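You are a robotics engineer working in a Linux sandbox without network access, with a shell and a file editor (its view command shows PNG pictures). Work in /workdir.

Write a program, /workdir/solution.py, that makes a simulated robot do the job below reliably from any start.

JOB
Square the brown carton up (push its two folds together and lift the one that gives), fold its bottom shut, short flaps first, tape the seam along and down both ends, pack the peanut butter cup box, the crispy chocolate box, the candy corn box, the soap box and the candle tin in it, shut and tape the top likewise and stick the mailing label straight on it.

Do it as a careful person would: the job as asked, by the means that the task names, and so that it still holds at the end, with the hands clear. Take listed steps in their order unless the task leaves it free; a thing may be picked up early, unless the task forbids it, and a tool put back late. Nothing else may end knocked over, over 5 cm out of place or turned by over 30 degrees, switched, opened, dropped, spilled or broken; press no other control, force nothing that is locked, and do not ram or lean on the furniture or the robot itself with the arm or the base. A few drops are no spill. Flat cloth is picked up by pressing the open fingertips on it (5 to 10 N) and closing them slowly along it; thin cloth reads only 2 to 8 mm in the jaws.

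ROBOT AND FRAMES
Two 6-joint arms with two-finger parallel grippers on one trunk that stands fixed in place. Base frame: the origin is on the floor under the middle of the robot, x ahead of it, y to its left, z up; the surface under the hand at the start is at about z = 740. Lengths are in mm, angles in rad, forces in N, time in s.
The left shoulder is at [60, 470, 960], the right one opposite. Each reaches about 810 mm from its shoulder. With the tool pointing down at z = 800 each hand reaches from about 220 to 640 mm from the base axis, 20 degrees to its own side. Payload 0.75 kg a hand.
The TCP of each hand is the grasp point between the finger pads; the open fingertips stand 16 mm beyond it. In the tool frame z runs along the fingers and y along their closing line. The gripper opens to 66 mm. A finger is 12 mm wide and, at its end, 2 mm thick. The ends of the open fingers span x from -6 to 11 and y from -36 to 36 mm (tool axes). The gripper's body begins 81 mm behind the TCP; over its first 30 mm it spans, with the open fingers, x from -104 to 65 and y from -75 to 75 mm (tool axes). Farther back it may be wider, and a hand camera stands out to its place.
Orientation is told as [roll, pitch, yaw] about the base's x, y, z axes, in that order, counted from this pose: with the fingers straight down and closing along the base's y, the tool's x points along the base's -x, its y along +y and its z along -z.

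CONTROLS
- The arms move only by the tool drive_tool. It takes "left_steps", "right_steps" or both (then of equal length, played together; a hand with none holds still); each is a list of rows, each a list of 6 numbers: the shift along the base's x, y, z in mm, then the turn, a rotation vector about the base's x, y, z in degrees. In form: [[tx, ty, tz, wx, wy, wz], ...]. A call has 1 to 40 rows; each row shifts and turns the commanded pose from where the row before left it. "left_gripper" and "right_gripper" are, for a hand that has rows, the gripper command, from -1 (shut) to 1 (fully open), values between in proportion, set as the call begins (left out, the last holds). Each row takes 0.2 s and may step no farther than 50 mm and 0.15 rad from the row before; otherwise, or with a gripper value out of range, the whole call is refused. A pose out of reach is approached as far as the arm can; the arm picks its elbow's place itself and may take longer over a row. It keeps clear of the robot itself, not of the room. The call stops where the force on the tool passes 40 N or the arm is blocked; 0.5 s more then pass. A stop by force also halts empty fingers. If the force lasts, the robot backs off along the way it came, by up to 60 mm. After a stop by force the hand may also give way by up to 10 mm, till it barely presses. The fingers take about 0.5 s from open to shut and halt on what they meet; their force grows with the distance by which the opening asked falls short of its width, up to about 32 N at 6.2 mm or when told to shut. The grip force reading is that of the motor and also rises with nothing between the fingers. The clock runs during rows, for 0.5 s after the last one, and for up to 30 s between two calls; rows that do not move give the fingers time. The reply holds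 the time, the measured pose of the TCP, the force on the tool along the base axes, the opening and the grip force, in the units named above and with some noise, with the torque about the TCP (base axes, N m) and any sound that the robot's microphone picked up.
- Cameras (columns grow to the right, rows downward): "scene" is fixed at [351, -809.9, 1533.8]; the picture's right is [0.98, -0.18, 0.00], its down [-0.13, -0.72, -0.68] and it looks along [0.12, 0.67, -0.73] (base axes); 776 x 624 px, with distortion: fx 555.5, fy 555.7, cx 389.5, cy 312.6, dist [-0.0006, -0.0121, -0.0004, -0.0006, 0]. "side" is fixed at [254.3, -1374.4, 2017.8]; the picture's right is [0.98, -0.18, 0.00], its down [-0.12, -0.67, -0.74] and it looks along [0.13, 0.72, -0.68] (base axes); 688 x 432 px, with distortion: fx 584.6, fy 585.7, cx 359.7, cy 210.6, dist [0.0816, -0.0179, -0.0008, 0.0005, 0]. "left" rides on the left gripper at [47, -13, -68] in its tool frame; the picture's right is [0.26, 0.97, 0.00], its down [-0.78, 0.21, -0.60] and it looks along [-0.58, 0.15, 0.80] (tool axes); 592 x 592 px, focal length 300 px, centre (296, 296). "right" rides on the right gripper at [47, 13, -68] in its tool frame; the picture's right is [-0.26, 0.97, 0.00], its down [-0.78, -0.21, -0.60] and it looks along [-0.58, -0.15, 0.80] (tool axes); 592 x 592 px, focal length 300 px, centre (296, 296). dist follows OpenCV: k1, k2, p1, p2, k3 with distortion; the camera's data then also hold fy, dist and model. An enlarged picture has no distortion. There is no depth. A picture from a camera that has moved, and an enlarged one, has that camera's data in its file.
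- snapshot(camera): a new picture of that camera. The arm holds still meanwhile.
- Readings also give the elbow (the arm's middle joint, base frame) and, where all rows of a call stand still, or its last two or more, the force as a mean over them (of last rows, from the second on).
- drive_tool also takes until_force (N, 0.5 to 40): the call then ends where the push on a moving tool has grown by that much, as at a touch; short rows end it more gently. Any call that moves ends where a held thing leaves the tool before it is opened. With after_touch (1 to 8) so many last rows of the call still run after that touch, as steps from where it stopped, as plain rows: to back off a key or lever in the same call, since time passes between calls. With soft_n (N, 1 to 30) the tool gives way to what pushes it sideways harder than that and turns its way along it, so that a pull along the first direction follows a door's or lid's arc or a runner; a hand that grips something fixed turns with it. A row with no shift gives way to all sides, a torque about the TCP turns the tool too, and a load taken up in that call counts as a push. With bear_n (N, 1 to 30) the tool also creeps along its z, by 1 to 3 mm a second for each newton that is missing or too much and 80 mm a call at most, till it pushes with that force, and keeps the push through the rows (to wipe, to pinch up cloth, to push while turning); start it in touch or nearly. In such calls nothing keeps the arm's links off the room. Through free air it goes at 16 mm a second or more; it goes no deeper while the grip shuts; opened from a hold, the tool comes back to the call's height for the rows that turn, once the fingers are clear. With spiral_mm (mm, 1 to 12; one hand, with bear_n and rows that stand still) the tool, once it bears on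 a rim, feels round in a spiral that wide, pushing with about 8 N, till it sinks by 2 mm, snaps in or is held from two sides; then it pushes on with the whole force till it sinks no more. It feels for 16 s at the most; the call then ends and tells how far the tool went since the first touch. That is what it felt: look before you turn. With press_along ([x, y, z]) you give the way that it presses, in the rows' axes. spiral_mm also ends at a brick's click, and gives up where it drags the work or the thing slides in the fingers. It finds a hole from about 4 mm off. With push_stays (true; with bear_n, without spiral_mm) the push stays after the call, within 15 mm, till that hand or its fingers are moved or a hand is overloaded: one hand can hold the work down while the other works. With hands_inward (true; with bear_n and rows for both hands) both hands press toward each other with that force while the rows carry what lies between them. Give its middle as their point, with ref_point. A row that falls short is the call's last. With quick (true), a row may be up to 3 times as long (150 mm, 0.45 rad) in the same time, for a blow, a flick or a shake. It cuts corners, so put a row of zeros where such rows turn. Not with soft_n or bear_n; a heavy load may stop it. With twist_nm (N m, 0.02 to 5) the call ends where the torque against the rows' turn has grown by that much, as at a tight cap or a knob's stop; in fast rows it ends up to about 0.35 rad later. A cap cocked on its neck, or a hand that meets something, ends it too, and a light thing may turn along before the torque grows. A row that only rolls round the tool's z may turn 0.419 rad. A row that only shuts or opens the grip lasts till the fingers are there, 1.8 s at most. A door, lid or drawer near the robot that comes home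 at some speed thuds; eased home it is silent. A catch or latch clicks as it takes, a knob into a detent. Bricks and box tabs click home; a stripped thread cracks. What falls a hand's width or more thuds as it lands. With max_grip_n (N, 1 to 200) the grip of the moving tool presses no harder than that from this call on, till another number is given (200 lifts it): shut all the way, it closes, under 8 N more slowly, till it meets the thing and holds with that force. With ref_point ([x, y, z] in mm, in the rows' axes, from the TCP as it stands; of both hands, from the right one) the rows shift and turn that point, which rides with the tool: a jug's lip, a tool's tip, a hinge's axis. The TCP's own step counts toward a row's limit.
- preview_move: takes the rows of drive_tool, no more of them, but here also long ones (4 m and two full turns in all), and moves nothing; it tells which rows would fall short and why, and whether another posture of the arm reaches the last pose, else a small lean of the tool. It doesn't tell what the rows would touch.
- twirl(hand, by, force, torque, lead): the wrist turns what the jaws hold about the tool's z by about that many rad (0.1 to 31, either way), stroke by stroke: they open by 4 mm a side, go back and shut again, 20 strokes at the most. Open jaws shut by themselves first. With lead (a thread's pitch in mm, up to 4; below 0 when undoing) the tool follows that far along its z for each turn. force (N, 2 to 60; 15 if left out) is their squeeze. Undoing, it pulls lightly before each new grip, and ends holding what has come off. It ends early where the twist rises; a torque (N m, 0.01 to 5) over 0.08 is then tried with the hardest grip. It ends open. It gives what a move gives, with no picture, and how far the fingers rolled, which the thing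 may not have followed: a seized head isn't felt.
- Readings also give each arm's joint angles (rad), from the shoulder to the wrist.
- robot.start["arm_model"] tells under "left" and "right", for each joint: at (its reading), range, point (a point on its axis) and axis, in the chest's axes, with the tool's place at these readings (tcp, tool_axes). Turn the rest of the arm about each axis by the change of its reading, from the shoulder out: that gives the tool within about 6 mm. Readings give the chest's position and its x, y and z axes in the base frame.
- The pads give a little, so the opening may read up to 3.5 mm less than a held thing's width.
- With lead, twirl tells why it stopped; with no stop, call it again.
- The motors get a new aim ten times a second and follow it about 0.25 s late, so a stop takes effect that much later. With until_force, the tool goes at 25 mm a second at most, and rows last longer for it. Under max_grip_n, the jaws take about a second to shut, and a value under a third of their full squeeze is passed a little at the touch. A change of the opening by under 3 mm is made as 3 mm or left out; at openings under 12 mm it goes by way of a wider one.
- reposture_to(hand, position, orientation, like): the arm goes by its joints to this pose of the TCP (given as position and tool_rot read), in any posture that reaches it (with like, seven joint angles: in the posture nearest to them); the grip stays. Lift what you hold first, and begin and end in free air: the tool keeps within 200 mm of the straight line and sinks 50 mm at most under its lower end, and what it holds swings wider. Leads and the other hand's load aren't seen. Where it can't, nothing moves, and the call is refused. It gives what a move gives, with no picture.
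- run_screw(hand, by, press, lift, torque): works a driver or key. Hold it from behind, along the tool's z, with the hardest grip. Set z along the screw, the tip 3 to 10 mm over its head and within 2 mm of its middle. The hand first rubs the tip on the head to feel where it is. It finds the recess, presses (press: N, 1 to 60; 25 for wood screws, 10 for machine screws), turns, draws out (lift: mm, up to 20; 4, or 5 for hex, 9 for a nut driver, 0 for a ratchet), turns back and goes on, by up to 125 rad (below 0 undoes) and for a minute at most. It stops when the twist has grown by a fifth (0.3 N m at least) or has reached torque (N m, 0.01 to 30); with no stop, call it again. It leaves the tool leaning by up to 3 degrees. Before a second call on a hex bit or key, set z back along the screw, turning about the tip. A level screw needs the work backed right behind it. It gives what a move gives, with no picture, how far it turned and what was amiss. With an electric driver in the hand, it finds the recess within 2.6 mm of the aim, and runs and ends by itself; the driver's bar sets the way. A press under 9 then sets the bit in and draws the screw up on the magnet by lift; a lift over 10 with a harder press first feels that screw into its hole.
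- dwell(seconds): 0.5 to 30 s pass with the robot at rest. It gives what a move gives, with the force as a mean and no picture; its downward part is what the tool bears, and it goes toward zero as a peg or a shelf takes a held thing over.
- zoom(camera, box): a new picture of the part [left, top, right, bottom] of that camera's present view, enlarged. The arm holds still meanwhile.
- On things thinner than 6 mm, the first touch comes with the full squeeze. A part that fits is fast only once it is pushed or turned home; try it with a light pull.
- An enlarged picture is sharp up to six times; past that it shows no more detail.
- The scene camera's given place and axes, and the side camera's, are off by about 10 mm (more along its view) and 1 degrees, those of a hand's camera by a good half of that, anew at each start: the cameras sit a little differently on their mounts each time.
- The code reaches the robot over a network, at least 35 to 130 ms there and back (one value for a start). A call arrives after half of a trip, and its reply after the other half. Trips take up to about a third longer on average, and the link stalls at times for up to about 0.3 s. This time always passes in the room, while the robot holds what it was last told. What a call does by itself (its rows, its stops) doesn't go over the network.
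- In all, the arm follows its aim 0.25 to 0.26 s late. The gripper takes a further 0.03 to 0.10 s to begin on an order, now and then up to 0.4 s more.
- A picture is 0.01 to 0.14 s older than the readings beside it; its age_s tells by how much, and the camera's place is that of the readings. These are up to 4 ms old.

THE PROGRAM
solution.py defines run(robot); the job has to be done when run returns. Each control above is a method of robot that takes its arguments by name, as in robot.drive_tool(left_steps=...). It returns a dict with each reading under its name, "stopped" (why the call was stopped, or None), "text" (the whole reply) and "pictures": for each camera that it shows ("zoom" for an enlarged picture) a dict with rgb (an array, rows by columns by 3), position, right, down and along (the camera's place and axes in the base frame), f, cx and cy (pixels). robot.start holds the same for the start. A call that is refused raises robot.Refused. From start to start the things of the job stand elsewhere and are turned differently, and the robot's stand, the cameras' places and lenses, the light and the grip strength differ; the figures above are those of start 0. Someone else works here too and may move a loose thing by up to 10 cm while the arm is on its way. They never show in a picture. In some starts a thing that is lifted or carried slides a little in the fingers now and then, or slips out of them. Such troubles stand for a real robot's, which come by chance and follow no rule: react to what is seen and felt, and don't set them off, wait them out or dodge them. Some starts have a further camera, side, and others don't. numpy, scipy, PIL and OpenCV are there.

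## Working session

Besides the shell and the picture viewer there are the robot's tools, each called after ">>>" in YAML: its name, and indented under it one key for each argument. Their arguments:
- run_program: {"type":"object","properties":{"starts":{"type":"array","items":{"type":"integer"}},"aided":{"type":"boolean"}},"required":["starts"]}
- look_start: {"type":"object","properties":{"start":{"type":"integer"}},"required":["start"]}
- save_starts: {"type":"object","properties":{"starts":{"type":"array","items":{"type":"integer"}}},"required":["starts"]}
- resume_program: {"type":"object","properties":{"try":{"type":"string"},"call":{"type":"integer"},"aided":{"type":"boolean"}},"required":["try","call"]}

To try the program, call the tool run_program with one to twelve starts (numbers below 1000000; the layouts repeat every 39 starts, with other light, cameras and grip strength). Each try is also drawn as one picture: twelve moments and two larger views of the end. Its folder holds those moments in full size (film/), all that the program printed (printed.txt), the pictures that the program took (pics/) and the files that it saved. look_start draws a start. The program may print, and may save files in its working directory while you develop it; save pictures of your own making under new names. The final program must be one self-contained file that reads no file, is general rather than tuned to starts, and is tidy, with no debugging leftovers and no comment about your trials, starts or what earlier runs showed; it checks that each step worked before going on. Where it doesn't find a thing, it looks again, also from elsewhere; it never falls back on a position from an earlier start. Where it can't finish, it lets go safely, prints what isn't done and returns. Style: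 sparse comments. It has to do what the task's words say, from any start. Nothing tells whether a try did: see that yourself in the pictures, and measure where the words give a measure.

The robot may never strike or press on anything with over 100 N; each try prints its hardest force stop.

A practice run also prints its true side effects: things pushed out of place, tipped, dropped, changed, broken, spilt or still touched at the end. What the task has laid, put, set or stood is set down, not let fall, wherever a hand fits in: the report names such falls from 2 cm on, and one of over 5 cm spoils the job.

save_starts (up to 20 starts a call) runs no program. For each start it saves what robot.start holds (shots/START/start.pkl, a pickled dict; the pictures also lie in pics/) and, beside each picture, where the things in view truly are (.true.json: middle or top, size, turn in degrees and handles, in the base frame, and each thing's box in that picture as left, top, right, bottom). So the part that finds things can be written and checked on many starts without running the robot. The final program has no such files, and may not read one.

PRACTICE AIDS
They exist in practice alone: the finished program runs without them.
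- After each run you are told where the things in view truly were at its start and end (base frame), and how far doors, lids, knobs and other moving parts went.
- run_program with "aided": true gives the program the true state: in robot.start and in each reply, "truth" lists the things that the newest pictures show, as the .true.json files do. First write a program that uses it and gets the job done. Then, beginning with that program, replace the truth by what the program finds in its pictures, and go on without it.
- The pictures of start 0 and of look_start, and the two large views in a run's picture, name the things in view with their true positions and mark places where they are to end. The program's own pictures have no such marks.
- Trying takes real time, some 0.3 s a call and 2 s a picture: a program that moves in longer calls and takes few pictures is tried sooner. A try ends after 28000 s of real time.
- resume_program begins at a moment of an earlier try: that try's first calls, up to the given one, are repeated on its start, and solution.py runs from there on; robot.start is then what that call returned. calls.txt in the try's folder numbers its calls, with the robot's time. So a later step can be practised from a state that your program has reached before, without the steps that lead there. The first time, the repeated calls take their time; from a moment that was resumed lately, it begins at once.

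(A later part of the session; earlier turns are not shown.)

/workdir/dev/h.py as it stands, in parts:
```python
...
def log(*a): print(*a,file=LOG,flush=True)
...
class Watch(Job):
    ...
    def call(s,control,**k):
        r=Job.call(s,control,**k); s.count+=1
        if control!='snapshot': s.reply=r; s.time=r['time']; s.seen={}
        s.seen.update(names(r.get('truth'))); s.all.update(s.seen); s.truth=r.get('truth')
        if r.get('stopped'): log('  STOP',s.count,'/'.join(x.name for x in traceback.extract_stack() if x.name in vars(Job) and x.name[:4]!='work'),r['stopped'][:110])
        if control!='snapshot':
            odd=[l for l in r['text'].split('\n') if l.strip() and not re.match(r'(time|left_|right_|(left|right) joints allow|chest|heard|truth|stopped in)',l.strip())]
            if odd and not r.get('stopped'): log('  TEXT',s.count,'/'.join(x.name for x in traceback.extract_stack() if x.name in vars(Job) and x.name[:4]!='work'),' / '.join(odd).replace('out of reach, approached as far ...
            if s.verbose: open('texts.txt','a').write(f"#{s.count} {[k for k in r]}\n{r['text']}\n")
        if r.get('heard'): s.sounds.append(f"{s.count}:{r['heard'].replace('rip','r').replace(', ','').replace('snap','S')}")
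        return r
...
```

```bash
cd /workdir && for s in 68 82; do echo == $s; grep -v "let_go\|PRINT" runs/105_start$s/log.txt | grep -v "^  \[.*\(flat\|tube\|bott\|upri\|on i\) " | cut -c1-300; done
```

```text
== 68
-- find the things @0 t=0
  frame (0.2, 0.7) turned -0.5 edge (250.3, 76.2) turned -0.5
-- square the carton up @27 t=56
  STOP 51 square_up stopped in row 22 (left hand): the force on the tool passed its limit at 40 N (the readings are from after the
  TEXT 56 inspect/inspect/rise stops so far: 1, the hardest at 40 N
  TEXT 57 inspect/inspect stops so far: 1, the hardest at 40 N
  TEXT 58 inspect/inspect stops so far: 1, the hardest at 40 N
  TEXT 59 inspect/inspect stops so far: 1, the hardest at 40 N
-- square the carton up #1 @61 t=110
  TEXT 62 square_up/approach stops so far: 1, the hardest at 40 N
  TEXT 63 square_up/approach stops so far: 1, the hardest at 40 N
  TEXT 64 square_up/approach stops so far: 1, the hardest at 40 N
  TEXT 65 square_up/approach stops so far: 1, the hardest at 40 N
  TEXT 66 square_up/approach stops so far: 1, the hardest at 40 N
  TEXT 67 square_up stops so far: 1, the hardest at 40 N
  TEXT 68 square_up stops so far: 1, the hardest at 40 N
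  TEXT 69 square_up stops so far: 1, the hardest at 40 N
  TEXT 70 square_up stops so far: 1, the hardest at 40 N
  TEXT 71 square_up stops so far: 1, the hardest at 40 N
  TEXT 72 square_up stops so far: 1, the hardest at 40 N
  TEXT 73 square_up stops so far: 1, the hardest at 40 N
  TEXT 74 square_up stops so far: 1, the hardest at 40 N
  TEXT 75 square_up/inspect/inspect/rise stops so far: 1, the hardest at 40 N
  TEXT 76 square_up/inspect/inspect stops so far: 1, the hardest at 40 N
-- stand it bottom up @78 t=177
  TEXT 79 tip_up/approach stops so far: 1, the hardest at 40 N
  TEXT 80 tip_up/approach stops so far: 1, the hardest at 40 N
  TEXT 81 tip_up stops so far: 1, the hardest at 40 N
  TEXT 82 tip_up stops so far: 1, the hardest at 40 N
  TEXT 83 tip_up stops so far: 1, the hardest at 40 N
  TEXT 84 tip_up stops so far: 1, the hardest at 40 N
  TEXT 85 tip_up stops so far: 1, the hardest at 40 N
  TEXT 86 tip_up stops so far: 1, the hardest at 40 N
  TEXT 87 tip_up/inspect/inspect/rise stops so far: 1, the hardest at 40 N
  TEXT 88 tip_up/inspect/inspect stops so far: 1, the hardest at 40 N
-- fold the bottom's short flaps @90 t=210
  TEXT 91 fold_short_flaps/approach stops so far: 1, the hardest at 40 N
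  TEXT 92 fold_short_flaps/approach stops so far: 1, the hardest at 40 N
  TEXT 93 fold_short_flaps stops so far: 1, the hardest at 40 N
  TEXT 94 fold_short_flaps stops so far: 1, the hardest at 40 N
  TEXT 95 fold_short_flaps stops so far: 1, the hardest at 40 N
  TEXT 96 fold_short_flaps/inspect/inspect/rise stops so far: 1, the hardest at 40 N
  TEXT 97 fold_short_flaps/inspect/inspect stops so far: 1, the hardest at 40 N
-- fold the bottom's long flaps @99 t=247
  TEXT 100 fold_long_flaps/approach stops so far: 1, the hardest at 40 N
  TEXT 101 fold_long_flaps/approach stops so far: 1, the hardest at 40 N
  TEXT 102 fold_long_flaps/approach stops so far: 1, the hardest at 40 N
  TEXT 103 fold_long_flaps/approach stops so far: 1, the hardest at 40 N
  TEXT 104 fold_long_flaps/approach stops so far: 1, the hardest at 40 N
  TEXT 105 fold_long_flaps stops so far: 1, the hardest at 40 N
  TEXT 106 fold_long_flaps/hold_long_flaps stops so far: 1, the hardest at 40 N
  TEXT 107 fold_long_flaps/hold_long_flaps stops so far: 1, the hardest at 40 N
  TEXT 108 fold_long_flaps/hold_long_flaps stops so far: 1, the hardest at 40 N
  TEXT 109 fold_long_flaps/hold_long_flaps/inspect/inspect/rise stops so far: 1, the hardest at 40 N
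  TEXT 110 fold_long_flaps/hold_long_flaps/inspect/inspect stops so far: 1, the hardest at 40 N
-- tape the bottom @112 t=282
  TEXT 113 tape/twist/approach stops so far: 1, the hardest at 40 N
  TEXT 114 tape/twist/approach stops so far: 1, the hardest at 40 N
  TEXT 115 tape/twist/approach stops so far: 1, the hardest at 40 N
  TEXT 116 tape/twist/approach stops so far: 1, the hardest at 40 N
  TEXT 117 tape/twist/approach stops so far: 1, the hardest at 40 N
  TEXT 118 tape/twist stops so far: 1, the hardest at 40 N
  TEXT 119 tape/twist stops so far: 1, the hardest at 40 N
  TEXT 120 tape/twist stops so far: 1, the hardest at 40 N
  TEXT 121 tape/twist/inspect/inspect/rise stops so far: 1, the hardest at 40 N
  TEXT 122 tape/twist/inspect/inspect stops so far: 1, the hardest at 40 N
  TEXT 125 tape/take_gun stops so far: 1, the hardest at 40 N
  TEXT 127 tape/take_gun stops so far: 1, the hardest at 40 N
  TEXT 129 tape/take_gun stops so far: 1, the hardest at 40 N
  TEXT 130 tape/take_gun stops so far: 1, the hardest at 40 N
  TEXT 131 tape/take_gun stops so far: 1, the hardest at 40 N
  TEXT 132 tape/take_gun stops so far: 1, the hardest at 40 N
  TEXT 133 tape/run_tape stops so far: 1, the hardest at 40 N
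  TEXT 134 tape/run_tape stops so far: 1, the hardest at 40 N
  grasp 9.0 [ 5.  0. -2.]
  TEXT 137 tape/run_tape/approach stops so far: 1, the hardest at 40 N
  TEXT 138 tape/run_tape/approach stops so far: 1, the hardest at 40 N
  TEXT 139 tape/run_tape stops so far: 1, the hardest at 40 N
  TEXT 140 tape/run_tape/face_wall stops so far: 1, the hardest at 40 N
  TEXT 141 tape/run_tape/roll stops so far: 1, the hardest at 40 N
  TEXT 142 tape/run_tape/lay/roll stops so far: 1, the hardest at 40 N
  TEXT 143 tape/run_tape/lay/roll stops so far: 1, the hardest at 40 N
  TEXT 144 tape/run_tape/lay/roll stops so far: 1, the hardest at 40 N
  TEXT 145 tape/run_tape/roll stops so far: 1, the hardest at 40 N
  TEXT 146 tape/run_tape/roll stops so far: 1, the hardest at 40 N
  TEXT 147 tape/run_tape/lay/roll stops so far: 1, the hardest at 40 N
  TEXT 148 tape/run_tape/lay/roll stops so far: 1, the hardest at 40 N
  TEXT 149 tape/run_tape/lay/roll stops so far: 1, the hardest at 40 N
  TEXT 150 tape/run_tape/withdraw stops so far: 1, the hardest at 40 N
  TEXT 151 tape/run_tape/withdraw stops so far: 1, the hardest at 40 N
  TEXT 152 tape/run_tape/lay/roll stops so far: 1, the hardest at 40 N
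  TEXT 153 tape/run_tape/lay/roll stops so far: 1, the hardest at 40 N
  TEXT 154 tape/run_tape/lay/roll stops so far: 1, the hardest at 40 N
  TEXT 155 tape/run_tape/lay/roll stops so far: 1, the hardest at 40 N
  TEXT 156 tape/run_tape/lay/roll stops so far: 1, the hardest at 40 N
  TEXT 157 tape/run_tape/lay/roll stops so far: 1, the hardest at 40 N
  TEXT 158 tape/run_tape/lay/roll stops so far: 1, the hardest at 40 N
  TEXT 159 tape/run_tape/roll stops so far: 1, the hardest at 40 N
  TEXT 160 tape/run_tape/face_wall stops so far: 1, the hardest at 40 N
  TEXT 161 tape/run_tape/approach stops so far: 1, the hardest at 40 N
  TEXT 162 tape/run_tape/approach stops so far: 1, the hardest at 40 N
  TEXT 163 tape/run_tape/approach stops so far: 1, the hardest at 40 N
  TEXT 164 tape/run_tape/approach stops so far: 1, the hardest at 40 N
  TEXT 165 tape/run_tape/approach stops so far: 1, the hardest at 40 N
  TEXT 166 tape/run_tape stops so far: 1, the hardest at 40 N
  TEXT 167 tape/run_tape/roll stops so far: 1, the hardest at 40 N
  TEXT 168 tape/run_tape/lay/roll stops so far: 1, the hardest at 40 N
  TEXT 169 tape/run_tape/roll stops so far: 1, the hardest at 40 N
  TEXT 170 tape/run_tape/lay/roll stops so far: 1, the hardest at 40 N
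  TEXT 171 tape/run_tape/lay/roll stops so far: 1, the hardest at 40 N
  TEXT 172 tape/run_tape/lay/roll stops so far: 1, the hardest at 40 N
  TEXT 173 tape/run_tape/lay/roll stops so far: 1, the hardest at 40 N
  TEXT 174 tape/run_tape/lay/roll stops so far: 1, the hardest at 40 N
  TEXT 175 tape/run_tape/lay/roll stops so far: 1, the hardest at 40 N
  TEXT 176 tape/run_tape/roll stops so far: 1, the hardest at 40 N
  TEXT 177 tape/return_gun stops so far: 1, the hardest at 40 N
  TEXT 178 tape/return_gun/withdraw stops so far: 1, the hardest at 40 N
  TEXT 179 tape/return_gun/withdraw stops so far: 1, the hardest at 40 N
  TEXT 180 tape/return_gun stops so far: 1, the hardest at 40 N
  TEXT 181 tape/return_gun stops so far: 1, the hardest at 40 N
  TEXT 182 tape/return_gun stops so far: 1, the hardest at 40 N
  TEXT 183 tape/return_gun stops so far: 1, the hardest at 40 N
  TEXT 184 tape/return_gun stops so far: 1, the hardest at 40 N
  TEXT 185 tape/return_gun stops so far: 1, the hardest at 40 N
  TEXT 186 tape/return_gun stops so far: 1, the hardest at 40 N
  TEXT 187 tape/return_gun stops so far: 1, the hardest at 40 N
  TEXT 188 tape/return_gun stops so far: 1, the hardest at 40 N
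  TEXT 189 tape/return_gun stops so far: 1, the hardest at 40 N
  TEXT 190 tape/inspect/inspect/rise stops so far: 1, the hardest at 40 N
  TEXT 191 tape/inspect/inspect stops so far: 1, the hardest at 40 N
  TEXT 194 tape stops so far: 1, the hardest at 40 N
  bare 0
  heard 142:r 143:r 144:r 147:r 148:r 149:r 152:rr 153:rr 154:r 156:r 157:r 158:rr 168:r 173:r 176:S
-- lay the carton on its side @196 t=455
  TEXT 197 tip_over/twist/approach stops so far: 1, the hardest at 40 N
  TEXT 198 tip_over/twist/approach stops so far: 1, the hardest at 40 N
  TEXT 199 tip_over/twist stops so far: 1, the hardest at 40 N
  TEXT 200 tip_over/twist stops so far: 1, the hardest at 40 N
  TEXT 201 tip_over/twist stops so far: 1, the hardest at 40 N
  TEXT 202 tip_over/twist/inspect/inspect/rise stops so far: 1, the hardest at 40 N
  TEXT 203 tip_over/twist/inspect/inspect stops so far: 1, the hardest at 40 N
  TEXT 206 tip_over/approach stops so far: 1, the hardest at 40 N
  TEXT 207 tip_over/approach stops so far: 1, the hardest at 40 N
  TEXT 208 tip_over/approach stops so far: 1, the hardest at 40 N
  TEXT 209 tip_over/approach stops so far: 1, the hardest at 40 N
  TEXT 210 tip_over/approach stops so far: 1, the hardest at 40 N
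  TEXT 211 tip_over stops so far: 1, the hardest at 40 N
  TEXT 212 tip_over stops so far: 1, the hardest at 40 N
  TEXT 213 tip_over stops so far: 1, the hardest at 40 N
  TEXT 214 tip_over stops so far: 1, the hardest at 40 N
  TEXT 215 tip_over/inspect/inspect/rise stops so far: 1, the hardest at 40 N
  TEXT 216 tip_over/inspect/inspect stops so far: 1, the hardest at 40 N
-- stand it upright @218 t=506
  TEXT 219 tip_up/approach stops so far: 1, the hardest at 40 N
  TEXT 220 tip_up/approach stops so far: 1, the hardest at 40 N
  TEXT 221 tip_up stops so far: 1, the hardest at 40 N
  TEXT 222 tip_up stops so far: 1, the hardest at 40 N
  TEXT 223 tip_up stops so far: 1, the hardest at 40 N
  TEXT 224 tip_up stops so far: 1, the hardest at 40 N
  TEXT 225 tip_up stops so far: 1, the hardest at 40 N
  TEXT 226 tip_up stops so far: 1, the hardest at 40 N
  TEXT 227 tip_up/inspect/inspect/rise stops so far: 1, the hardest at 40 N
  TEXT 228 tip_up/inspect/inspect stops so far: 1, the hardest at 40 N
-- pack the peanut butter cup box @230 t=536
  TEXT 231 pack/seek stops so far: 1, the hardest at 40 N
  TEXT 233 pack/pick stops so far: 1, the hardest at 40 N
  TEXT 234 pack/pick stops so far: 1, the hardest at 40 N
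  TEXT 235 pack/pick stops so far: 1, the hardest at 40 N
  TEXT 237 pack/pick stops so far: 1, the hardest at 40 N
  TEXT 238 pack/pick stops so far: 1, the hardest at 40 N
  TEXT 239 pack/pick stops so far: 1, the hardest at 40 N
  TEXT 240 pack stops so far: 1, the hardest at 40 N
  TEXT 241 pack stops so far: 1, the hardest at 40 N
  TEXT 242 pack stops so far: 1, the hardest at 40 N
  TEXT 243 pack stops so far: 1, the hardest at 40 N
  TEXT 244 pack stops so far: 1, the hardest at 40 N
  TEXT 245 pack stops so far: 1, the hardest at 40 N
  TEXT 246 pack stops so far: 1, the hardest at 40 N
  TEXT 247 pack stops so far: 1, the hardest at 40 N
  TEXT 248 pack stops so far: 1, the hardest at 40 N
  TEXT 249 pack stops so far: 1, the hardest at 40 N
  TEXT 250 pack stops so far: 1, the hardest at 40 N
  TEXT 251 pack stops so far: 1, the hardest at 40 N
  TEXT 253 pack stops so far: 1, the hardest at 40 N
  TEXT 254 pack/inspect/inspect/rise stops so far: 1, the hardest at 40 N
  TEXT 255 pack/inspect/inspect stops so far: 1, the hardest at 40 N
-- pack the crispy chocolate box @257 t=576
  TEXT 258 pack/seek stops so far: 1, the hardest at 40 N
  TEXT 260 pack/pick stops so far: 1, the hardest at 40 N
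  TEXT 261 pack/pick stops so far: 1, the hardest at 40 N
  TEXT 262 pack/pick stops so far: 1, the hardest at 40 N
  TEXT 263 pack/pick stops so far: 1, the hardest at 40 N
  TEXT 265 pack/pick stops so far: 1, the hardest at 40 N
  TEXT 266 pack/pick stops so far: 1, the hardest at 40 N
  TEXT 267 pack/pick stops so far: 1, the hardest at 40 N
  TEXT 268 pack/put_down stops so far: 1, the hardest at 40 N
  TEXT 269 pack/put_down stops so far: 1, the hardest at 40 N
  TEXT 270 pack/put_down stops so far: 1, the hardest at 40 N
  TEXT 271 pack/put_down stops so far: 1, the hardest at 40 N
  TEXT 272 pack/put_down stops so far: 1, the hardest at 40 N
  TEXT 273 pack/put_down stops so far: 1, the hardest at 40 N
  TEXT 274 pack/pick stops so far: 1, the hardest at 40 N
  TEXT 275 pack/pick stops so far: 1, the hardest at 40 N
  TEXT 276 pack/pick stops so far: 1, the hardest at 40 N
  TEXT 278 pack/pick stops so far: 1, the hardest at 40 N
  TEXT 279 pack/pick stops so far: 1, the hardest at 40 N
  TEXT 280 pack/pick stops so far: 1, the hardest at 40 N
  TEXT 281 pack stops so far: 1, the hardest at 40 N
  TEXT 282 pack stops so far: 1, the hardest at 40 N
  TEXT 283 pack stops so far: 1, the hardest at 40 N
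  TEXT 284 pack stops so far: 1, the hardest at 40 N
  TEXT 285 pack stops so far: 1, the hardest at 40 N
  TEXT 286 pack stops so far: 1, the hardest at 40 N
  TEXT 287 pack stops so far: 1, the hardest at 40 N
  TEXT 288 pack stops so far: 1, the hardest at 40 N
  TEXT 289 pack stops so far: 1, the hardest at 40 N
  TEXT 290 pack stops so far: 1, the hardest at 40 N
  TEXT 292 pack stops so far: 1, the hardest at 40 N
  TEXT 293 pack/inspect/inspect/rise stops so far: 1, the hardest at 40 N
  TEXT 294 pack/inspect/inspect stops so far: 1, the hardest at 40 N
-- pack the candy corn box @296 t=628
  TEXT 297 pack/seek stops so far: 1, the hardest at 40 N
  TEXT 299 pack/pick stops so far: 1, the hardest at 40 N
  TEXT 300 pack/pick stops so far: 1, the hardest at 40 N
  TEXT 301 pack/pick stops so far: 1, the hardest at 40 N
  TEXT 302 pack/pick stops so far: 1, the hardest at 40 N
  TEXT 303 pack/pick stops so far: 1, the hardest at 40 N
  TEXT 305 pack/pick stops so far: 1, the hardest at 40 N
  TEXT 306 pack/pick stops so far: 1, the hardest at 40 N
  TEXT 307 pack/pick stops so far: 1, the hardest at 40 N
  TEXT 308 pack stops so far: 1, the hardest at 40 N
  TEXT 309 pack stops so far: 1, the hardest at 40 N
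  TEXT 310 pack stops so far: 1, the hardest at 40 N
  TEXT 311 pack stops so far: 1, the hardest at 40 N
  TEXT 312 pack stops so far: 1, the hardest at 40 N
  TEXT 313 pack stops so far: 1, the hardest at 40 N
  TEXT 314 pack stops so far: 1, the hardest at 40 N
  TEXT 315 pack stops so far: 1, the hardest at 40 N
  TEXT 317 pack stops so far: 1, the hardest at 40 N
  TEXT 318 pack/inspect/inspect/rise stops so far: 1, the hardest at 40 N
  TEXT 319 pack/inspect/inspect stops so far: 1, the hardest at 40 N
< truncated lines 243-274 >
...pack/pick stops so far: 1, the hardest at 40 N
  TEXT 358 pack stops so far: 1, the hardest at 40 N
  TEXT 359 pack stops so far: 1, the hardest at 40 N
  TEXT 360 pack stops so far: 1, the hardest at 40 N
  TEXT 361 pack stops so far: 1, the hardest at 40 N
  TEXT 362 pack stops so far: 1, the hardest at 40 N
  TEXT 363 pack stops so far: 1, the hardest at 40 N
  TEXT 364 pack stops so far: 1, the hardest at 40 N
  TEXT 365 pack stops so far: 1, the hardest at 40 N
  TEXT 366 pack stops so far: 1, the hardest at 40 N
  TEXT 368 pack stops so far: 1, the hardest at 40 N
  TEXT 369 pack/inspect/inspect/rise stops so far: 1, the hardest at 40 N
  TEXT 370 pack/inspect/inspect stops so far: 1, the hardest at 40 N
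-- fold the top's short flaps @372 t=733
  TEXT 373 fold_short_flaps/approach stops so far: 1, the hardest at 40 N
  TEXT 374 fold_short_flaps/approach stops so far: 1, the hardest at 40 N
  TEXT 375 fold_short_flaps stops so far: 1, the hardest at 40 N
  TEXT 376 fold_short_flaps stops so far: 1, the hardest at 40 N
  TEXT 377 fold_short_flaps stops so far: 1, the hardest at 40 N
  TEXT 378 fold_short_flaps/inspect/inspect/rise stops so far: 1, the hardest at 40 N
  TEXT 379 fold_short_flaps/inspect/inspect stops so far: 1, the hardest at 40 N
-- fold the top's long flaps @381 t=770
  TEXT 382 fold_long_flaps_over_contents/approach stops so far: 1, the hardest at 40 N
  TEXT 383 fold_long_flaps_over_contents/approach stops so far: 1, the hardest at 40 N
  TEXT 384 fold_long_flaps_over_contents/approach stops so far: 1, the hardest at 40 N
  TEXT 385 fold_long_flaps_over_contents/approach stops so far: 1, the hardest at 40 N
  TEXT 386 fold_long_flaps_over_contents/approach stops so far: 1, the hardest at 40 N
  TEXT 387 fold_long_flaps_over_contents stops so far: 1, the hardest at 40 N
  TEXT 388 fold_long_flaps_over_contents stops so far: 1, the hardest at 40 N
  TEXT 389 fold_long_flaps_over_contents stops so far: 1, the hardest at 40 N
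  TEXT 390 fold_long_flaps_over_contents/rise stops so far: 1, the hardest at 40 N
  TEXT 391 fold_long_flaps_over_contents/approach stops so far: 1, the hardest at 40 N
  TEXT 392 fold_long_flaps_over_contents/approach stops so far: 1, the hardest at 40 N
  TEXT 393 fold_long_flaps_over_contents stops so far: 1, the hardest at 40 N
  TEXT 394 fold_long_flaps_over_contents/hold_long_flaps stops so far: 1, the hardest at 40 N
  TEXT 395 fold_long_flaps_over_contents/hold_long_flaps stops so far: 1, the hardest at 40 N
  TEXT 396 fold_long_flaps_over_contents/hold_long_flaps stops so far: 1, the hardest at 40 N
  TEXT 397 fold_long_flaps_over_contents/hold_long_flaps/inspect/inspect/rise stops so far: 1, the hardest at 40 N
  TEXT 398 fold_long_flaps_over_contents/hold_long_flaps/inspect/inspect stops so far: 1, the hardest at 40 N
-- tape the top @400 t=821
  TEXT 401 tape/twist/approach stops so far: 1, the hardest at 40 N
  TEXT 402 tape/twist/approach stops so far: 1, the hardest at 40 N
  TEXT 403 tape/twist stops so far: 1, the hardest at 40 N
  TEXT 404 tape/twist stops so far: 1, the hardest at 40 N
  TEXT 405 tape/twist stops so far: 1, the hardest at 40 N
  TEXT 406 tape/twist/inspect/inspect/rise stops so far: 1, the hardest at 40 N
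  TEXT 407 tape/twist/inspect/inspect stops so far: 1, the hardest at 40 N
  TEXT 410 tape/take_gun stops so far: 1, the hardest at 40 N
  TEXT 412 tape/take_gun stops so far: 1, the hardest at 40 N
  TEXT 414 tape/take_gun stops so far: 1, the hardest at 40 N
  TEXT 415 tape/take_gun stops so far: 1, the hardest at 40 N
  TEXT 416 tape/take_gun stops so far: 1, the hardest at 40 N
  TEXT 417 tape/take_gun stops so far: 1, the hardest at 40 N
  TEXT 418 tape/run_tape stops so far: 1, the hardest at 40 N
  TEXT 419 tape/run_tape stops so far: 1, the hardest at 40 N
  grasp 9.0 [ 4.5  0.  -2. ]
  TEXT 422 tape/run_tape/approach stops so far: 1, the hardest at 40 N
  TEXT 423 tape/run_tape/approach stops so far: 1, the hardest at 40 N
  TEXT 424 tape/run_tape/approach stops so far: 1, the hardest at 40 N
  TEXT 425 tape/run_tape stops so far: 1, the hardest at 40 N
  TEXT 426 tape/run_tape/face_wall stops so far: 1, the hardest at 40 N
  TEXT 427 tape/run_tape/roll stops so far: 1, the hardest at 40 N
  TEXT 428 tape/run_tape/lay/roll stops so far: 1, the hardest at 40 N
  TEXT 429 tape/run_tape/lay/roll stops so far: 1, the hardest at 40 N
  TEXT 430 tape/run_tape/lay/roll stops so far: 1, the hardest at 40 N
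  TEXT 431 tape/run_tape/roll stops so far: 1, the hardest at 40 N
  TEXT 432 tape/run_tape/roll stops so far: 1, the hardest at 40 N
  TEXT 433 tape/run_tape/lay/roll stops so far: 1, the hardest at 40 N
  TEXT 434 tape/run_tape/lay/roll stops so far: 1, the hardest at 40 N
  TEXT 435 tape/run_tape/lay/roll stops so far: 1, the hardest at 40 N
  TEXT 436 tape/run_tape/withdraw stops so far: 1, the hardest at 40 N
  TEXT 437 tape/run_tape/withdraw stops so far: 1, the hardest at 40 N
  TEXT 438 tape/run_tape/lay/roll stops so far: 1, the hardest at 40 N
  TEXT 439 tape/run_tape/lay/roll stops so far: 1, the hardest at 40 N
  TEXT 440 tape/run_tape/lay/roll stops so far: 1, the hardest at 40 N
  TEXT 441 tape/run_tape/lay/roll stops so far: 1, the hardest at 40 N
  TEXT 442 tape/run_tape/lay/roll stops so far: 1, the hardest at 40 N
  TEXT 443 tape/run_tape/roll stops so far: 1, the hardest at 40 N
  TEXT 444 tape/run_tape/face_wall stops so far: 1, the hardest at 40 N
  TEXT 445 tape/run_tape/face_wall stops so far: 1, the hardest at 40 N
  TEXT 446 tape/run_tape/face_wall stops so far: 1, the hardest at 40 N
  TEXT 447 tape/run_tape/approach stops so far: 1, the hardest at 40 N
  TEXT 448 tape/run_tape/approach stops so far: 1, the hardest at 40 N
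  TEXT 449 tape/run_tape/approach stops so far: 1, the hardest at 40 N
  TEXT 450 tape/run_tape stops so far: 1, the hardest at 40 N
  TEXT 451 tape/run_tape/roll stops so far: 1, the hardest at 40 N
  TEXT 452 tape/run_tape/lay/roll stops so far: 1, the hardest at 40 N
  heard 428:r 429:r 430:r 433:r 434:r 435:r 438:rr 439:rr 440:rr 441:r 442:rr 452:r 454:Sr
-- tape the top #1 @455 t=941
  TEXT 456 tape/take_gun stops so far: 4, the hardest at 40 N
  heard 456:rS
-- tape the top #2 @457 t=949
  TEXT 458 tape/take_gun stops so far: 4, the hardest at 40 N
-- tape the top #3 @459 t=950
  TEXT 460 tape/take_gun stops so far: 4, the hardest at 40 N
-- tape the top #4 @461 t=952
  TEXT 462 tape/take_gun stops so far: 4, the hardest at 40 N
-- tape the top #5 @463 t=954
  TEXT 464 tape/take_gun stops so far: 4, the hardest at 40 N
-- tape the top #6 @465 t=955
  TEXT 466 tape/take_gun stops so far: 4, the hardest at 40 N
END ['tape the top', 'stick the label on'] @467 t=957
== 82
-- find the things @0 t=0
  frame (-0.2, 1.2) turned 0.5 edge (198.8, 105.0) turned 0.6
-- square the carton up @27 t=57
-- stand it bottom up @56 t=123
-- fold the bottom's short flaps @68 t=157
-- fold the bottom's long flaps @77 t=196
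-- tape the bottom @87 t=229
  grasp 10.5 [3.5 0.  0.5]
  bare 0
  heard 116:r 117:r 118:r 121:r 122:r 123:r 126:r 129:r 131:r 132:r 135:rr 138:rr 148:r 151:r 155:S
-- lay the carton on its side @172 t=410
-- stand it upright @193 t=464
-- pack the peanut butter cup box @205 t=495
-- pack the crispy chocolate box @231 t=533
-- pack the candy corn box @256 t=570
  [258] candy cor moved[  -3.9 -100.5] -5 s0.78 
-- pack the soap box @282 t=608
-- pack the candle tin @309 t=648
-- fold the top's short flaps @335 t=685
-- fold the top's long flaps @344 t=722
-- tape the top @360 t=773
  [371] tape gun moved[ 10.5 -15.7] -3 s0.89 
  grasp 10.2 [4.5 0.  1.5]
  TEXT 430 inspect/inspect/rise stops so far: 2
  TEXT 431 inspect/inspect stops so far: 2
  TEXT 432 inspect/inspect stops so far: 2
  TEXT 433 inspect/inspect stops so far: 2
  heard 389:r 390:r 391:r 394:r 395:r 396:r 399:rr 400:rr 401:rr 402:r 403:rr 413:S
-- tape the top #1 @435 t=943
  TEXT 436 tape/take_gun stops so far: 2
  [437] tape gun moved[  4. -10.] -1 s0.91 
  TEXT 438 tape/take_gun stops so far: 2
  TEXT 440 tape/take_gun stops so far: 2
  TEXT 441 tape/take_gun stops so far: 2
  TEXT 442 tape/take_gun stops so far: 2
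  TEXT 443 tape/take_gun stops so far: 2
  TEXT 444 tape/run_tape stops so far: 2
  TEXT 445 tape/run_tape stops so far: 2
  grasp 9.6 [5.  0.  1.5]
  TEXT 448 tape/run_tape/approach stops so far: 2
  TEXT 449 tape/run_tape/approach stops so far: 2
  TEXT 450 tape/run_tape/approach stops so far: 2
  TEXT 451 tape/run_tape stops so far: 2
  TEXT 452 tape/run_tape/face_wall stops so far: 2
  TEXT 453 tape/run_tape/roll stops so far: 2
  TEXT 454 tape/run_tape/lay/roll stops so far: 2
  TEXT 455 tape/run_tape/lay/roll stops so far: 2
  TEXT 456 tape/run_tape/lay/roll stops so far: 2
  TEXT 457 tape/run_tape/roll stops so far: 2
  TEXT 458 tape/run_tape/roll stops so far: 2
  TEXT 459 tape/run_tape/lay/roll stops so far: 2
  TEXT 460 tape/run_tape/lay/roll stops so far: 2
  TEXT 461 tape/run_tape/lay/roll stops so far: 2
  TEXT 462 tape/run_tape/withdraw stops so far: 2
  TEXT 463 tape/run_tape/withdraw stops so far: 2
  TEXT 464 tape/run_tape/lay/roll stops so far: 2
  TEXT 465 tape/run_tape/lay/roll stops so far: 2
  TEXT 466 tape/run_tape/lay/roll stops so far: 2
  TEXT 467 tape/run_tape/lay/roll stops so far: 2
  TEXT 468 tape/run_tape/lay/roll stops so far: 2
  TEXT 469 tape/run_tape/lay/roll stops so far: 2
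  TEXT 470 tape/run_tape/lay/roll stops so far: 2
  TEXT 471 tape/run_tape/lay/roll stops so far: 2
  TEXT 472 tape/run_tape/lay/roll stops so far: 2
  TEXT 473 tape/run_tape/lay/roll stops so far: 2
  TEXT 474 tape/run_tape/lay/roll stops so far: 2
  TEXT 475 tape/run_tape/lay/roll stops so far: 2
  TEXT 476 tape/run_tape/lay/roll stops so far: 2
  TEXT 477 tape/run_tape/lay/roll stops so far: 2
  TEXT 478 tape/run_tape/lay/roll stops so far: 2
  TEXT 479 tape/run_tape/roll stops so far: 2
  TEXT 480 tape/run_tape/face_wall stops so far: 2
  TEXT 481 tape/run_tape/face_wall stops so far: 2
  TEXT 482 tape/run_tape/approach stops so far: 2
  TEXT 483 tape/run_tape/approach stops so far: 2
  TEXT 484 tape/run_tape/approach stops so far: 2
  TEXT 485 tape/run_tape stops so far: 2
  TEXT 486 tape/run_tape/roll stops so far: 2
  TEXT 505 inspect/inspect/rise stops so far: 4
  TEXT 506 inspect/inspect stops so far: 4
  TEXT 507 inspect/inspect stops so far: 4
  TEXT 508 inspect/inspect stops so far: 4
  heard 454:r 455:r 456:r 459:r 460:r 461:r 464:r 467:rr 470:rr 473:r 476:rr 492:S
-- tape the top #2 @510 t=1100
  TEXT 511 tape/take_gun stops so far: 4
  [512] tape gun moved[ 2.1 -6.6] -2 s0.88 
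  TEXT 513 tape/take_gun stops so far: 4
  TEXT 515 tape/take_gun stops so far: 4
  TEXT 516 tape/take_gun stops so far: 4
  TEXT 517 tape/take_gun stops so far: 4
  TEXT 518 tape/take_gun stops so far: 4
  TEXT 519 tape/run_tape stops so far: 4
  TEXT 520 tape/run_tape stops so far: 4
  grasp 2.7 [4.5 0.  1. ]
  TEXT 523 tape/run_tape/approach stops so far: 4
  TEXT 524 tape/run_tape/approach stops so far: 4
  TEXT 525 tape/run_tape/approach stops so far: 4
  TEXT 526 tape/run_tape stops so far: 4
  TEXT 527 tape/run_tape/face_wall stops so far: 4
  TEXT 528 tape/run_tape/face_wall stops so far: 4
  TEXT 529 tape/run_tape/roll stops so far: 4
  TEXT 530 tape/run_tape/lay/roll stops so far: 4
  TEXT 531 tape/run_tape/lay/roll stops so far: 4
  TEXT 532 tape/run_tape/lay/roll stops so far: 4
  TEXT 533 tape/run_tape/roll stops so far: 4
  TEXT 534 tape/run_tape/roll stops so far: 4
  TEXT 535 tape/run_tape/lay/roll stops so far: 4
  TEXT 536 tape/run_tape/lay/roll stops so far: 4
  TEXT 537 tape/run_tape/lay/roll stops so far: 4
  TEXT 538 tape/run_tape/withdraw stops so far: 4
  TEXT 539 tape/run_tape/withdraw stops so far: 4
  TEXT 540 tape/run_tape/lay/roll stops so far: 4
  TEXT 541 tape/run_tape/lay/roll stops so far: 4
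  TEXT 542 tape/run_tape/lay/roll stops so far: 4
  TEXT 543 tape/run_tape/lay/roll stops so far: 4
  TEXT 544 tape/run_tape/lay/roll stops so far: 4
  TEXT 545 tape/run_tape/lay/roll stops so far: 4
  TEXT 546 tape/run_tape/lay/roll stops so far: 4
  TEXT 547 tape/run_tape/lay/roll stops so far: 4
  TEXT 548 tape/run_tape/lay/roll stops so far: 4
  TEXT 549 tape/run_tape/lay/roll stops so far: 4
  TEXT 550 tape/run_tape/lay/roll stops so far: 4
  TEXT 551 tape/run_tape/roll stops so far: 4
  TEXT 552 tape/run_tape/face_wall stops so far: 4
  TEXT 553 tape/run_tape/face_wall stops so far: 4
  TEXT 554 tape/run_tape/approach stops so far: 4
  TEXT 555 tape/run_tape/approach stops so far: 4
  TEXT 556 tape/run_tape/approach stops so far: 4
  TEXT 557 tape/run_tape stops so far: 4
  TEXT 558 tape/run_tape/roll stops so far: 4
  TEXT 559 tape/run_tape/lay/roll stops so far: 4
  TEXT 560 tape/run_tape/roll stops so far: 4
  TEXT 561 tape/run_tape/lay/roll stops so far: 4
  TEXT 562 tape/run_tape/lay/roll stops so far: 4
  TEXT 563 tape/run_tape/lay/roll stops so far: 4
  TEXT 564 tape/run_tape/lay/roll stops so far: 4
  TEXT 565 tape/run_tape/lay/roll stops so far: 4
  TEXT 566 tape/run_tape/lay/roll stops so far: 4
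  TEXT 567 tape/run_tape/roll stops so far: 4
  TEXT 568 tape/return_gun stops so far: 4
  TEXT 569 tape/return_gun/withdraw stops so far: 4
  TEXT 570 tape/return_gun/withdraw stops so far: 4
  TEXT 571 tape/return_gun stops so far: 4
  TEXT 572 tape/return_gun stops so far: 4
  TEXT 573 tape/return_gun stops so far: 4
  TEXT 574 tape/return_gun stops so far: 4
  TEXT 575 tape/return_gun stops so far: 4
  TEXT 576 tape/return_gun stops so far: 4
  TEXT 577 tape/return_gun stops so far: 4
  TEXT 578 tape/return_gun stops so far: 4
  TEXT 579 tape/inspect/inspect/rise stops so far: 4
  TEXT 580 tape/inspect/inspect stops so far: 4
  TEXT 583 tape stops so far: 4
  bare 0
  heard 530:rSr 531:Sr 532:r 535:r 536:r 537:r 540:rr 541:r 543:r 544:r 547:rr 548:r 550:r 559:r 567:S
-- stick the label on @585 t=1265
  TEXT 586 label/seek stops so far: 4
  [587] label moved[0.  0.3] -1 s0.72 err[-0.1 -0. ] -0.5
  TEXT 588 label/approach stops so far: 4
  TEXT 589 label/approach stops so far: 4
  TEXT 590 label stops so far: 4
  TEXT 591 label stops so far: 4
  TEXT 592 label stops so far: 4
  TEXT 593 label stops so far: 4
  TEXT 594 label stops so far: 4
  hold [-2.4 -1.  -0. ] [ 0.  -0.  -1.5]
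  TEXT 597 label stops so far: 4
  TEXT 598 label stops so far: 4
  TEXT 599 label stops so far: 4
  TEXT 600 label stops so far: 4
  TEXT 601 label stops so far: 4
  TEXT 602 label/pat stops so far: 4
  TEXT 603 label/pat stops so far: 4
  TEXT 604 label/pat stops so far: 4
  TEXT 605 label/pat stops so far: 4
  TEXT 606 label stops so far: 4
  TEXT 607 label stops so far: 4
  TEXT 608 label stops so far: 4
  TEXT 609 label/pat stops so far: 4
  TEXT 610 label/pat stops so far: 4
  TEXT 611 label/inspect/inspect/rise stops so far: 4
  TEXT 612 label/inspect/inspect stops so far: 4
  [614] label on  moved[-4.9  0.5] 0 s0.89 err[-0.6 -0.1] -0.4
END DONE @614 t=1324
```

```bash
cd /workdir && sed -i 's/|heard|truth|stopped in)/|heard|truth|stopped in|stops so far)/' dev/h.py && cat > lg <<'E'
#!/bin/bash
# lg RUN [grep-pattern]: filtered log
grep -v "stops so far: [0-9]*\(, the hardest at [0-9]* N\)\?$" /workdir/runs/$1/log.txt | grep -v "\] let_go" | sed 's/; the commanded pose is now.*//; s/ (the readings are.*//; s/Trying to [^:]*: //' | grep "${2:-.}" | cut -c1-230
E
chmod +x lg
./lg 105_start68 'STOP\|PRINT' | head -8; ./lg 105_start82 'STOP\|PRINT'; ./lg 105_start57 | grep -v "^  \[.*\(flat\|tube\|bott\|upri\|on i\) " | tail -42;  ./lg 105_start52 'STOP\|PRINT\|heard\|grasp\|gun\|bare'
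```

```text
  STOP 51 square_up stopped in row 22 (left hand): the force on the tool passed its limit at 40 N
  PRINT stopped in row 22 (left hand): the force on the tool passed its limit at 40 N
  PRINT the roller has left its track
  STOP 453 let_go/let_go/return_gun stopped in row 4 (right hand): the arm was blocked
  STOP 454 let_go/let_go/return_gun stopped in row 5 (right hand): the arm was blocked
  STOP 455 let_go/let_go/return_gun stopped in row 9 (right hand): the arm was blocked
  PRINT the tape gun is not to be seen
  PRINT the tape gun is not to be seen
  PRINT the roller has left its track
  STOP 412 let_go/let_go/return_gun stopped in row 4 (right hand): the arm was blocked
  STOP 413 let_go/let_go/return_gun stopped in row 6 (right hand): the arm was blocked
  PRINT the roller has left its track
  STOP 487 let_go/let_go/return_gun stopped in row 5 (right hand): the arm was blocked
  STOP 488 let_go/let_go/return_gun stopped in row 5 (right hand): the arm was blocked
  PRINT The label is 0.2 degrees off straight.
  [372] candle ti moved[6.4 1.3] 0 s0.70 err[-1.5 -5.4] -0.0
  [377] candle ti moved[ 2.1 -0.5] 0 s0.85 err[-1.7 -7.6] -0.0
  PRINT the left hand cannot reach [756. 332. 817.]
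-- pack the candle tin #1 @385 t=728
  [387] candle ti moved[-51.4  17.3] 0 s0.64 err[ 8.1 45.8] -0.0
  [392] candle ti moved[ 47.8 -15.7] 0 s0.90 err[-0.7 -3.8] -0.0
  TEXT 395 pack/pick left hand OOR: row 3 (row 3: joint 2 at its end (1 is at the shoulder); short by 5.0 mm and 0.0 rad)
  [399] candle ti moved[ 1.8 -0.8] 0 s0.86 err[-1.2 -5.7] -0.0
  PRINT the left hand cannot reach [755. 333. 817.]
-- pack the candle tin #2 @408 t=757
  [410] candle ti moved[-18.2   7. ] 0 s0.68 err[ 3.2 13.3] -0.0
  [415] candle ti moved[15.4 -6.5] 0 s0.83 
  [430] candle ti moved[-0.1 -1. ] 0 s0.80 err[ 0.5 -4.3] 0.0
-- fold the top's short flaps @448 t=816
-- fold the top's long flaps @460 t=856
-- tape the top @478 t=907
  [492] tape gun moved[ 3.9 -4.8] -1 s0.91 
  STOP 501 tape/take_gun stopped in row 15 (right hand): the held thing left the tool
  PRINT stopped in row 15 (right hand): the held thing left the tool
-- tape the top #1 @511 t=968
  [513] tape gun moved[-27.9 -10.4] 13 s0.89 
  STOP 516 tape/take_gun stopped in row 2 (right hand): the force on the tool passed its limit at 46 N
  PRINT stopped in row 2 (right hand): the force on the tool passed its limit at 46 N
-- tape the top #2 @526 t=996
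  STOP 532 tape/take_gun stopped in row 2 (right hand): the force on the tool passed its limit at 46 N
  PRINT stopped in row 2 (right hand): the force on the tool passed its limit at 46 N
-- tape the top #3 @542 t=1027
  STOP 549 tape/take_gun stopped in row 2 (right hand): the force on the tool passed its limit at 48 N
  PRINT stopped in row 2 (right hand): the force on the tool passed its limit at 48 N
-- tape the top #4 @559 t=1058
  STOP 568 tape/take_gun stopped in row 1 (right hand): the force on the tool passed its limit at 40 N
  PRINT stopped in row 1 (right hand): the force on the tool passed its limit at 40 N
-- tape the top #5 @578 t=1092
  [580] tape gun moved[ 8.6 -3.8] -1 s0.89 
  PRINT the handle of the tape gun is not in the hand
-- tape the top #6 @597 t=1126
  grasp 12.0 [4.  0.  7.5]
  PRINT the roller has left its track
  STOP 653 let_go/let_go/return_gun stopped in row 4 (right hand): the force on the tool passed its limit at 40 N
  STOP 654 let_go/let_go/return_gun stopped in row 5 (right hand): the force on the tool passed its limit at 40 N
  heard 620:r 621:r 622:r 625:r 626:r 627:r 630:r 633:rr 636:rr 639:r 642:rr 658:S
END ['tape the top', 'stick the label on'] @677 t=1285
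  [108] tape gun moved[0.1 0.9] 0 s0.90 err[2.9 2.2] 0.6
  grasp 3.6 [4. 0. 2.]
  bare 0
  heard 125:r 126:r 127:r 130:r 131:r 132:r 135:rr 136:rr 137:r 138:r 139:r 140:rr 149:r 151:r 152:r 153:S
  [417] tape gun moved[ 8.4 -9.7] -1 s0.85 
  grasp 2.7 [3.5 0.  2. ]
  bare 0
  heard 441:r 442:r 443:r 446:r 447:r 448:r 451:rr 452:rr 453:rr 454:r 455:rr 464:r 466:r 467:r 468:SrS
  PRINT The label is 0.3 degrees off straight.
```

```bash
cd /workdir && cat dev/rec.py | head -30; ./py dev/rec.py 105_start68 442 456 r | cut -c1-200;  ./py dev/rec.py 105_start82 402 416 r | cut -c1-200
```

```text
"""rec.py RUN first last [l|r]: tip and error in the carton's axes"""
import sys,pickle; sys.path.insert(0,'/workdir/dev')
from sol import *
import glob
np.set_printoptions(precision=1, suppress=True, linewidth=220)
def load(run):
    f=open(glob.glob(f'/workdir/runs/{run}/rec.pkl')[0],'rb'); R=[]
    while True:
        try: R.append(pickle.load(f))
        except EOFError: return R
if __name__=='__main__':
    lo,hi=map(int,sys.argv[2:4])
    for r in load(sys.argv[1]):
        if lo<=r['n']<=hi and r['h'][0] in ''.join(sys.argv[4:5] or 'lr'):
            b=Place(*r['box']); I=lambda v:np.round(v).astype(int)
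            print(r['n'],r['h'][0],r['where'].split('/')[-1],I(b.local(r['goal'])),'e',(r['tip']-r['goal'])@b.R,'r%.0f'%np.degrees(norm(to_rotvec(r['R']@r['GR'].T))),'F',I(r['F']@b.R),'read',I(np.array(r['force'])@b.R),'o%.0f'%r['opening'],*([(r['q']*100).round().astype(int)] if 'q' in sys.argv[5:] else []),r['heard'] or '')
442 r roll [  0 114 858] e [-1.4 -4.1 -3.3] r1 F [ 0  0 -9] read [-5 -4  2] o22 rip, rip
443 r roll [  0 148 866] e [ 2.2 -0.8 -0.6] r1 F [0 0 0] read [-7 -4 -5] o22 
444 r face_wall [  0 147 833] e [ 2.8 -1.2  1.5] r1 F [0 0 0] read [-8 -7 -4] o22 
445 r face_wall [  0 147 833] e [-2.1 -3.3 -3. ] r1 F [0 0 0] read [10  8 -5] o22 
446 r face_wall [  0 147 833] e [0.6 2.7 1.3] r1 F [0 0 0] read [-8 -6 -5] o22 
451 r roll [  0 139 833] e [ -0.   -0.4 -11.5] r2 F [0 0 0] read [14 12 -6] o22 
452 r roll [  0 136 833] e [ -2.8  -8.2 -15.1] r3 F [ 0 -5  0] read [16 16 -8] o23 rip
453 r return_gun [  0 148 851] e [-13.1 -21.6 -64.6] r16 F [0 0 0] read [-5 -4 -5] o23 
454 r return_gun [  0 138 804] e [-17.4  -3.7 -48.8] r16 F [0 0 0] read [-5 -4 -3] o22 snap, rip
455 r return_gun [  0 147 774] e [ -6.9  -5.1 -24.4] r11 F [0 0 0] read [-2  0  0] o22 
456 r take_gun [-170 -379  914] e [-2.8 -0.7  7.2] r2 F [0 0 0] read [ 5 -2 -6] o22 rip, snap
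402 r roll [  0  80 858] e [ 1.  -2.1 -1.5] r1 F [ 0  0 -9] read [-6 -3  3] o22 rip
403 r roll [  0 114 858] e [-0.2 -3.6 -3.1] r0 F [ 0  0 -9] read [-6 -5  1] o22 rip, rip
404 r roll [  0 148 866] e [ 0.2  0.2 -0.7] r1 F [0 0 0] read [-8 -6 -5] o22 
405 r face_wall [  0 147 833] e [ 4.  -2.8  2. ] r1 F [0 0 0] read [-8 -7 -4] o22 
406 r face_wall [  0 147 833] e [-0.9 -2.  -2.8] r1 F [0 0 0] read [11  8 -7] o22 
407 r face_wall [  0 147 833] e [ 0.4  2.  -0.2] r1 F [0 0 0] read [-7 -7 -5] o22 
411 r roll [  0 139 833] e [ -3.5  -0.8 -16.5] r2 F [0 0 0] read [16 14 -8] o22 
412 r return_gun [  0 151 851] e [-17.6 -11.9 -74.3] r15 F [0 0 0] read [-7 -5 -5] o22 
413 r return_gun [  0 151 795] e [-16.6 -12.1 -42.3] r15 F [0 0 0] read [-2 -1 -1] o22 snap
414 r return_gun [  0 151 770] e [ 4.6  0.9 10. ] r2 F [0 0 0] read [ 8  7 -5] o22 
```

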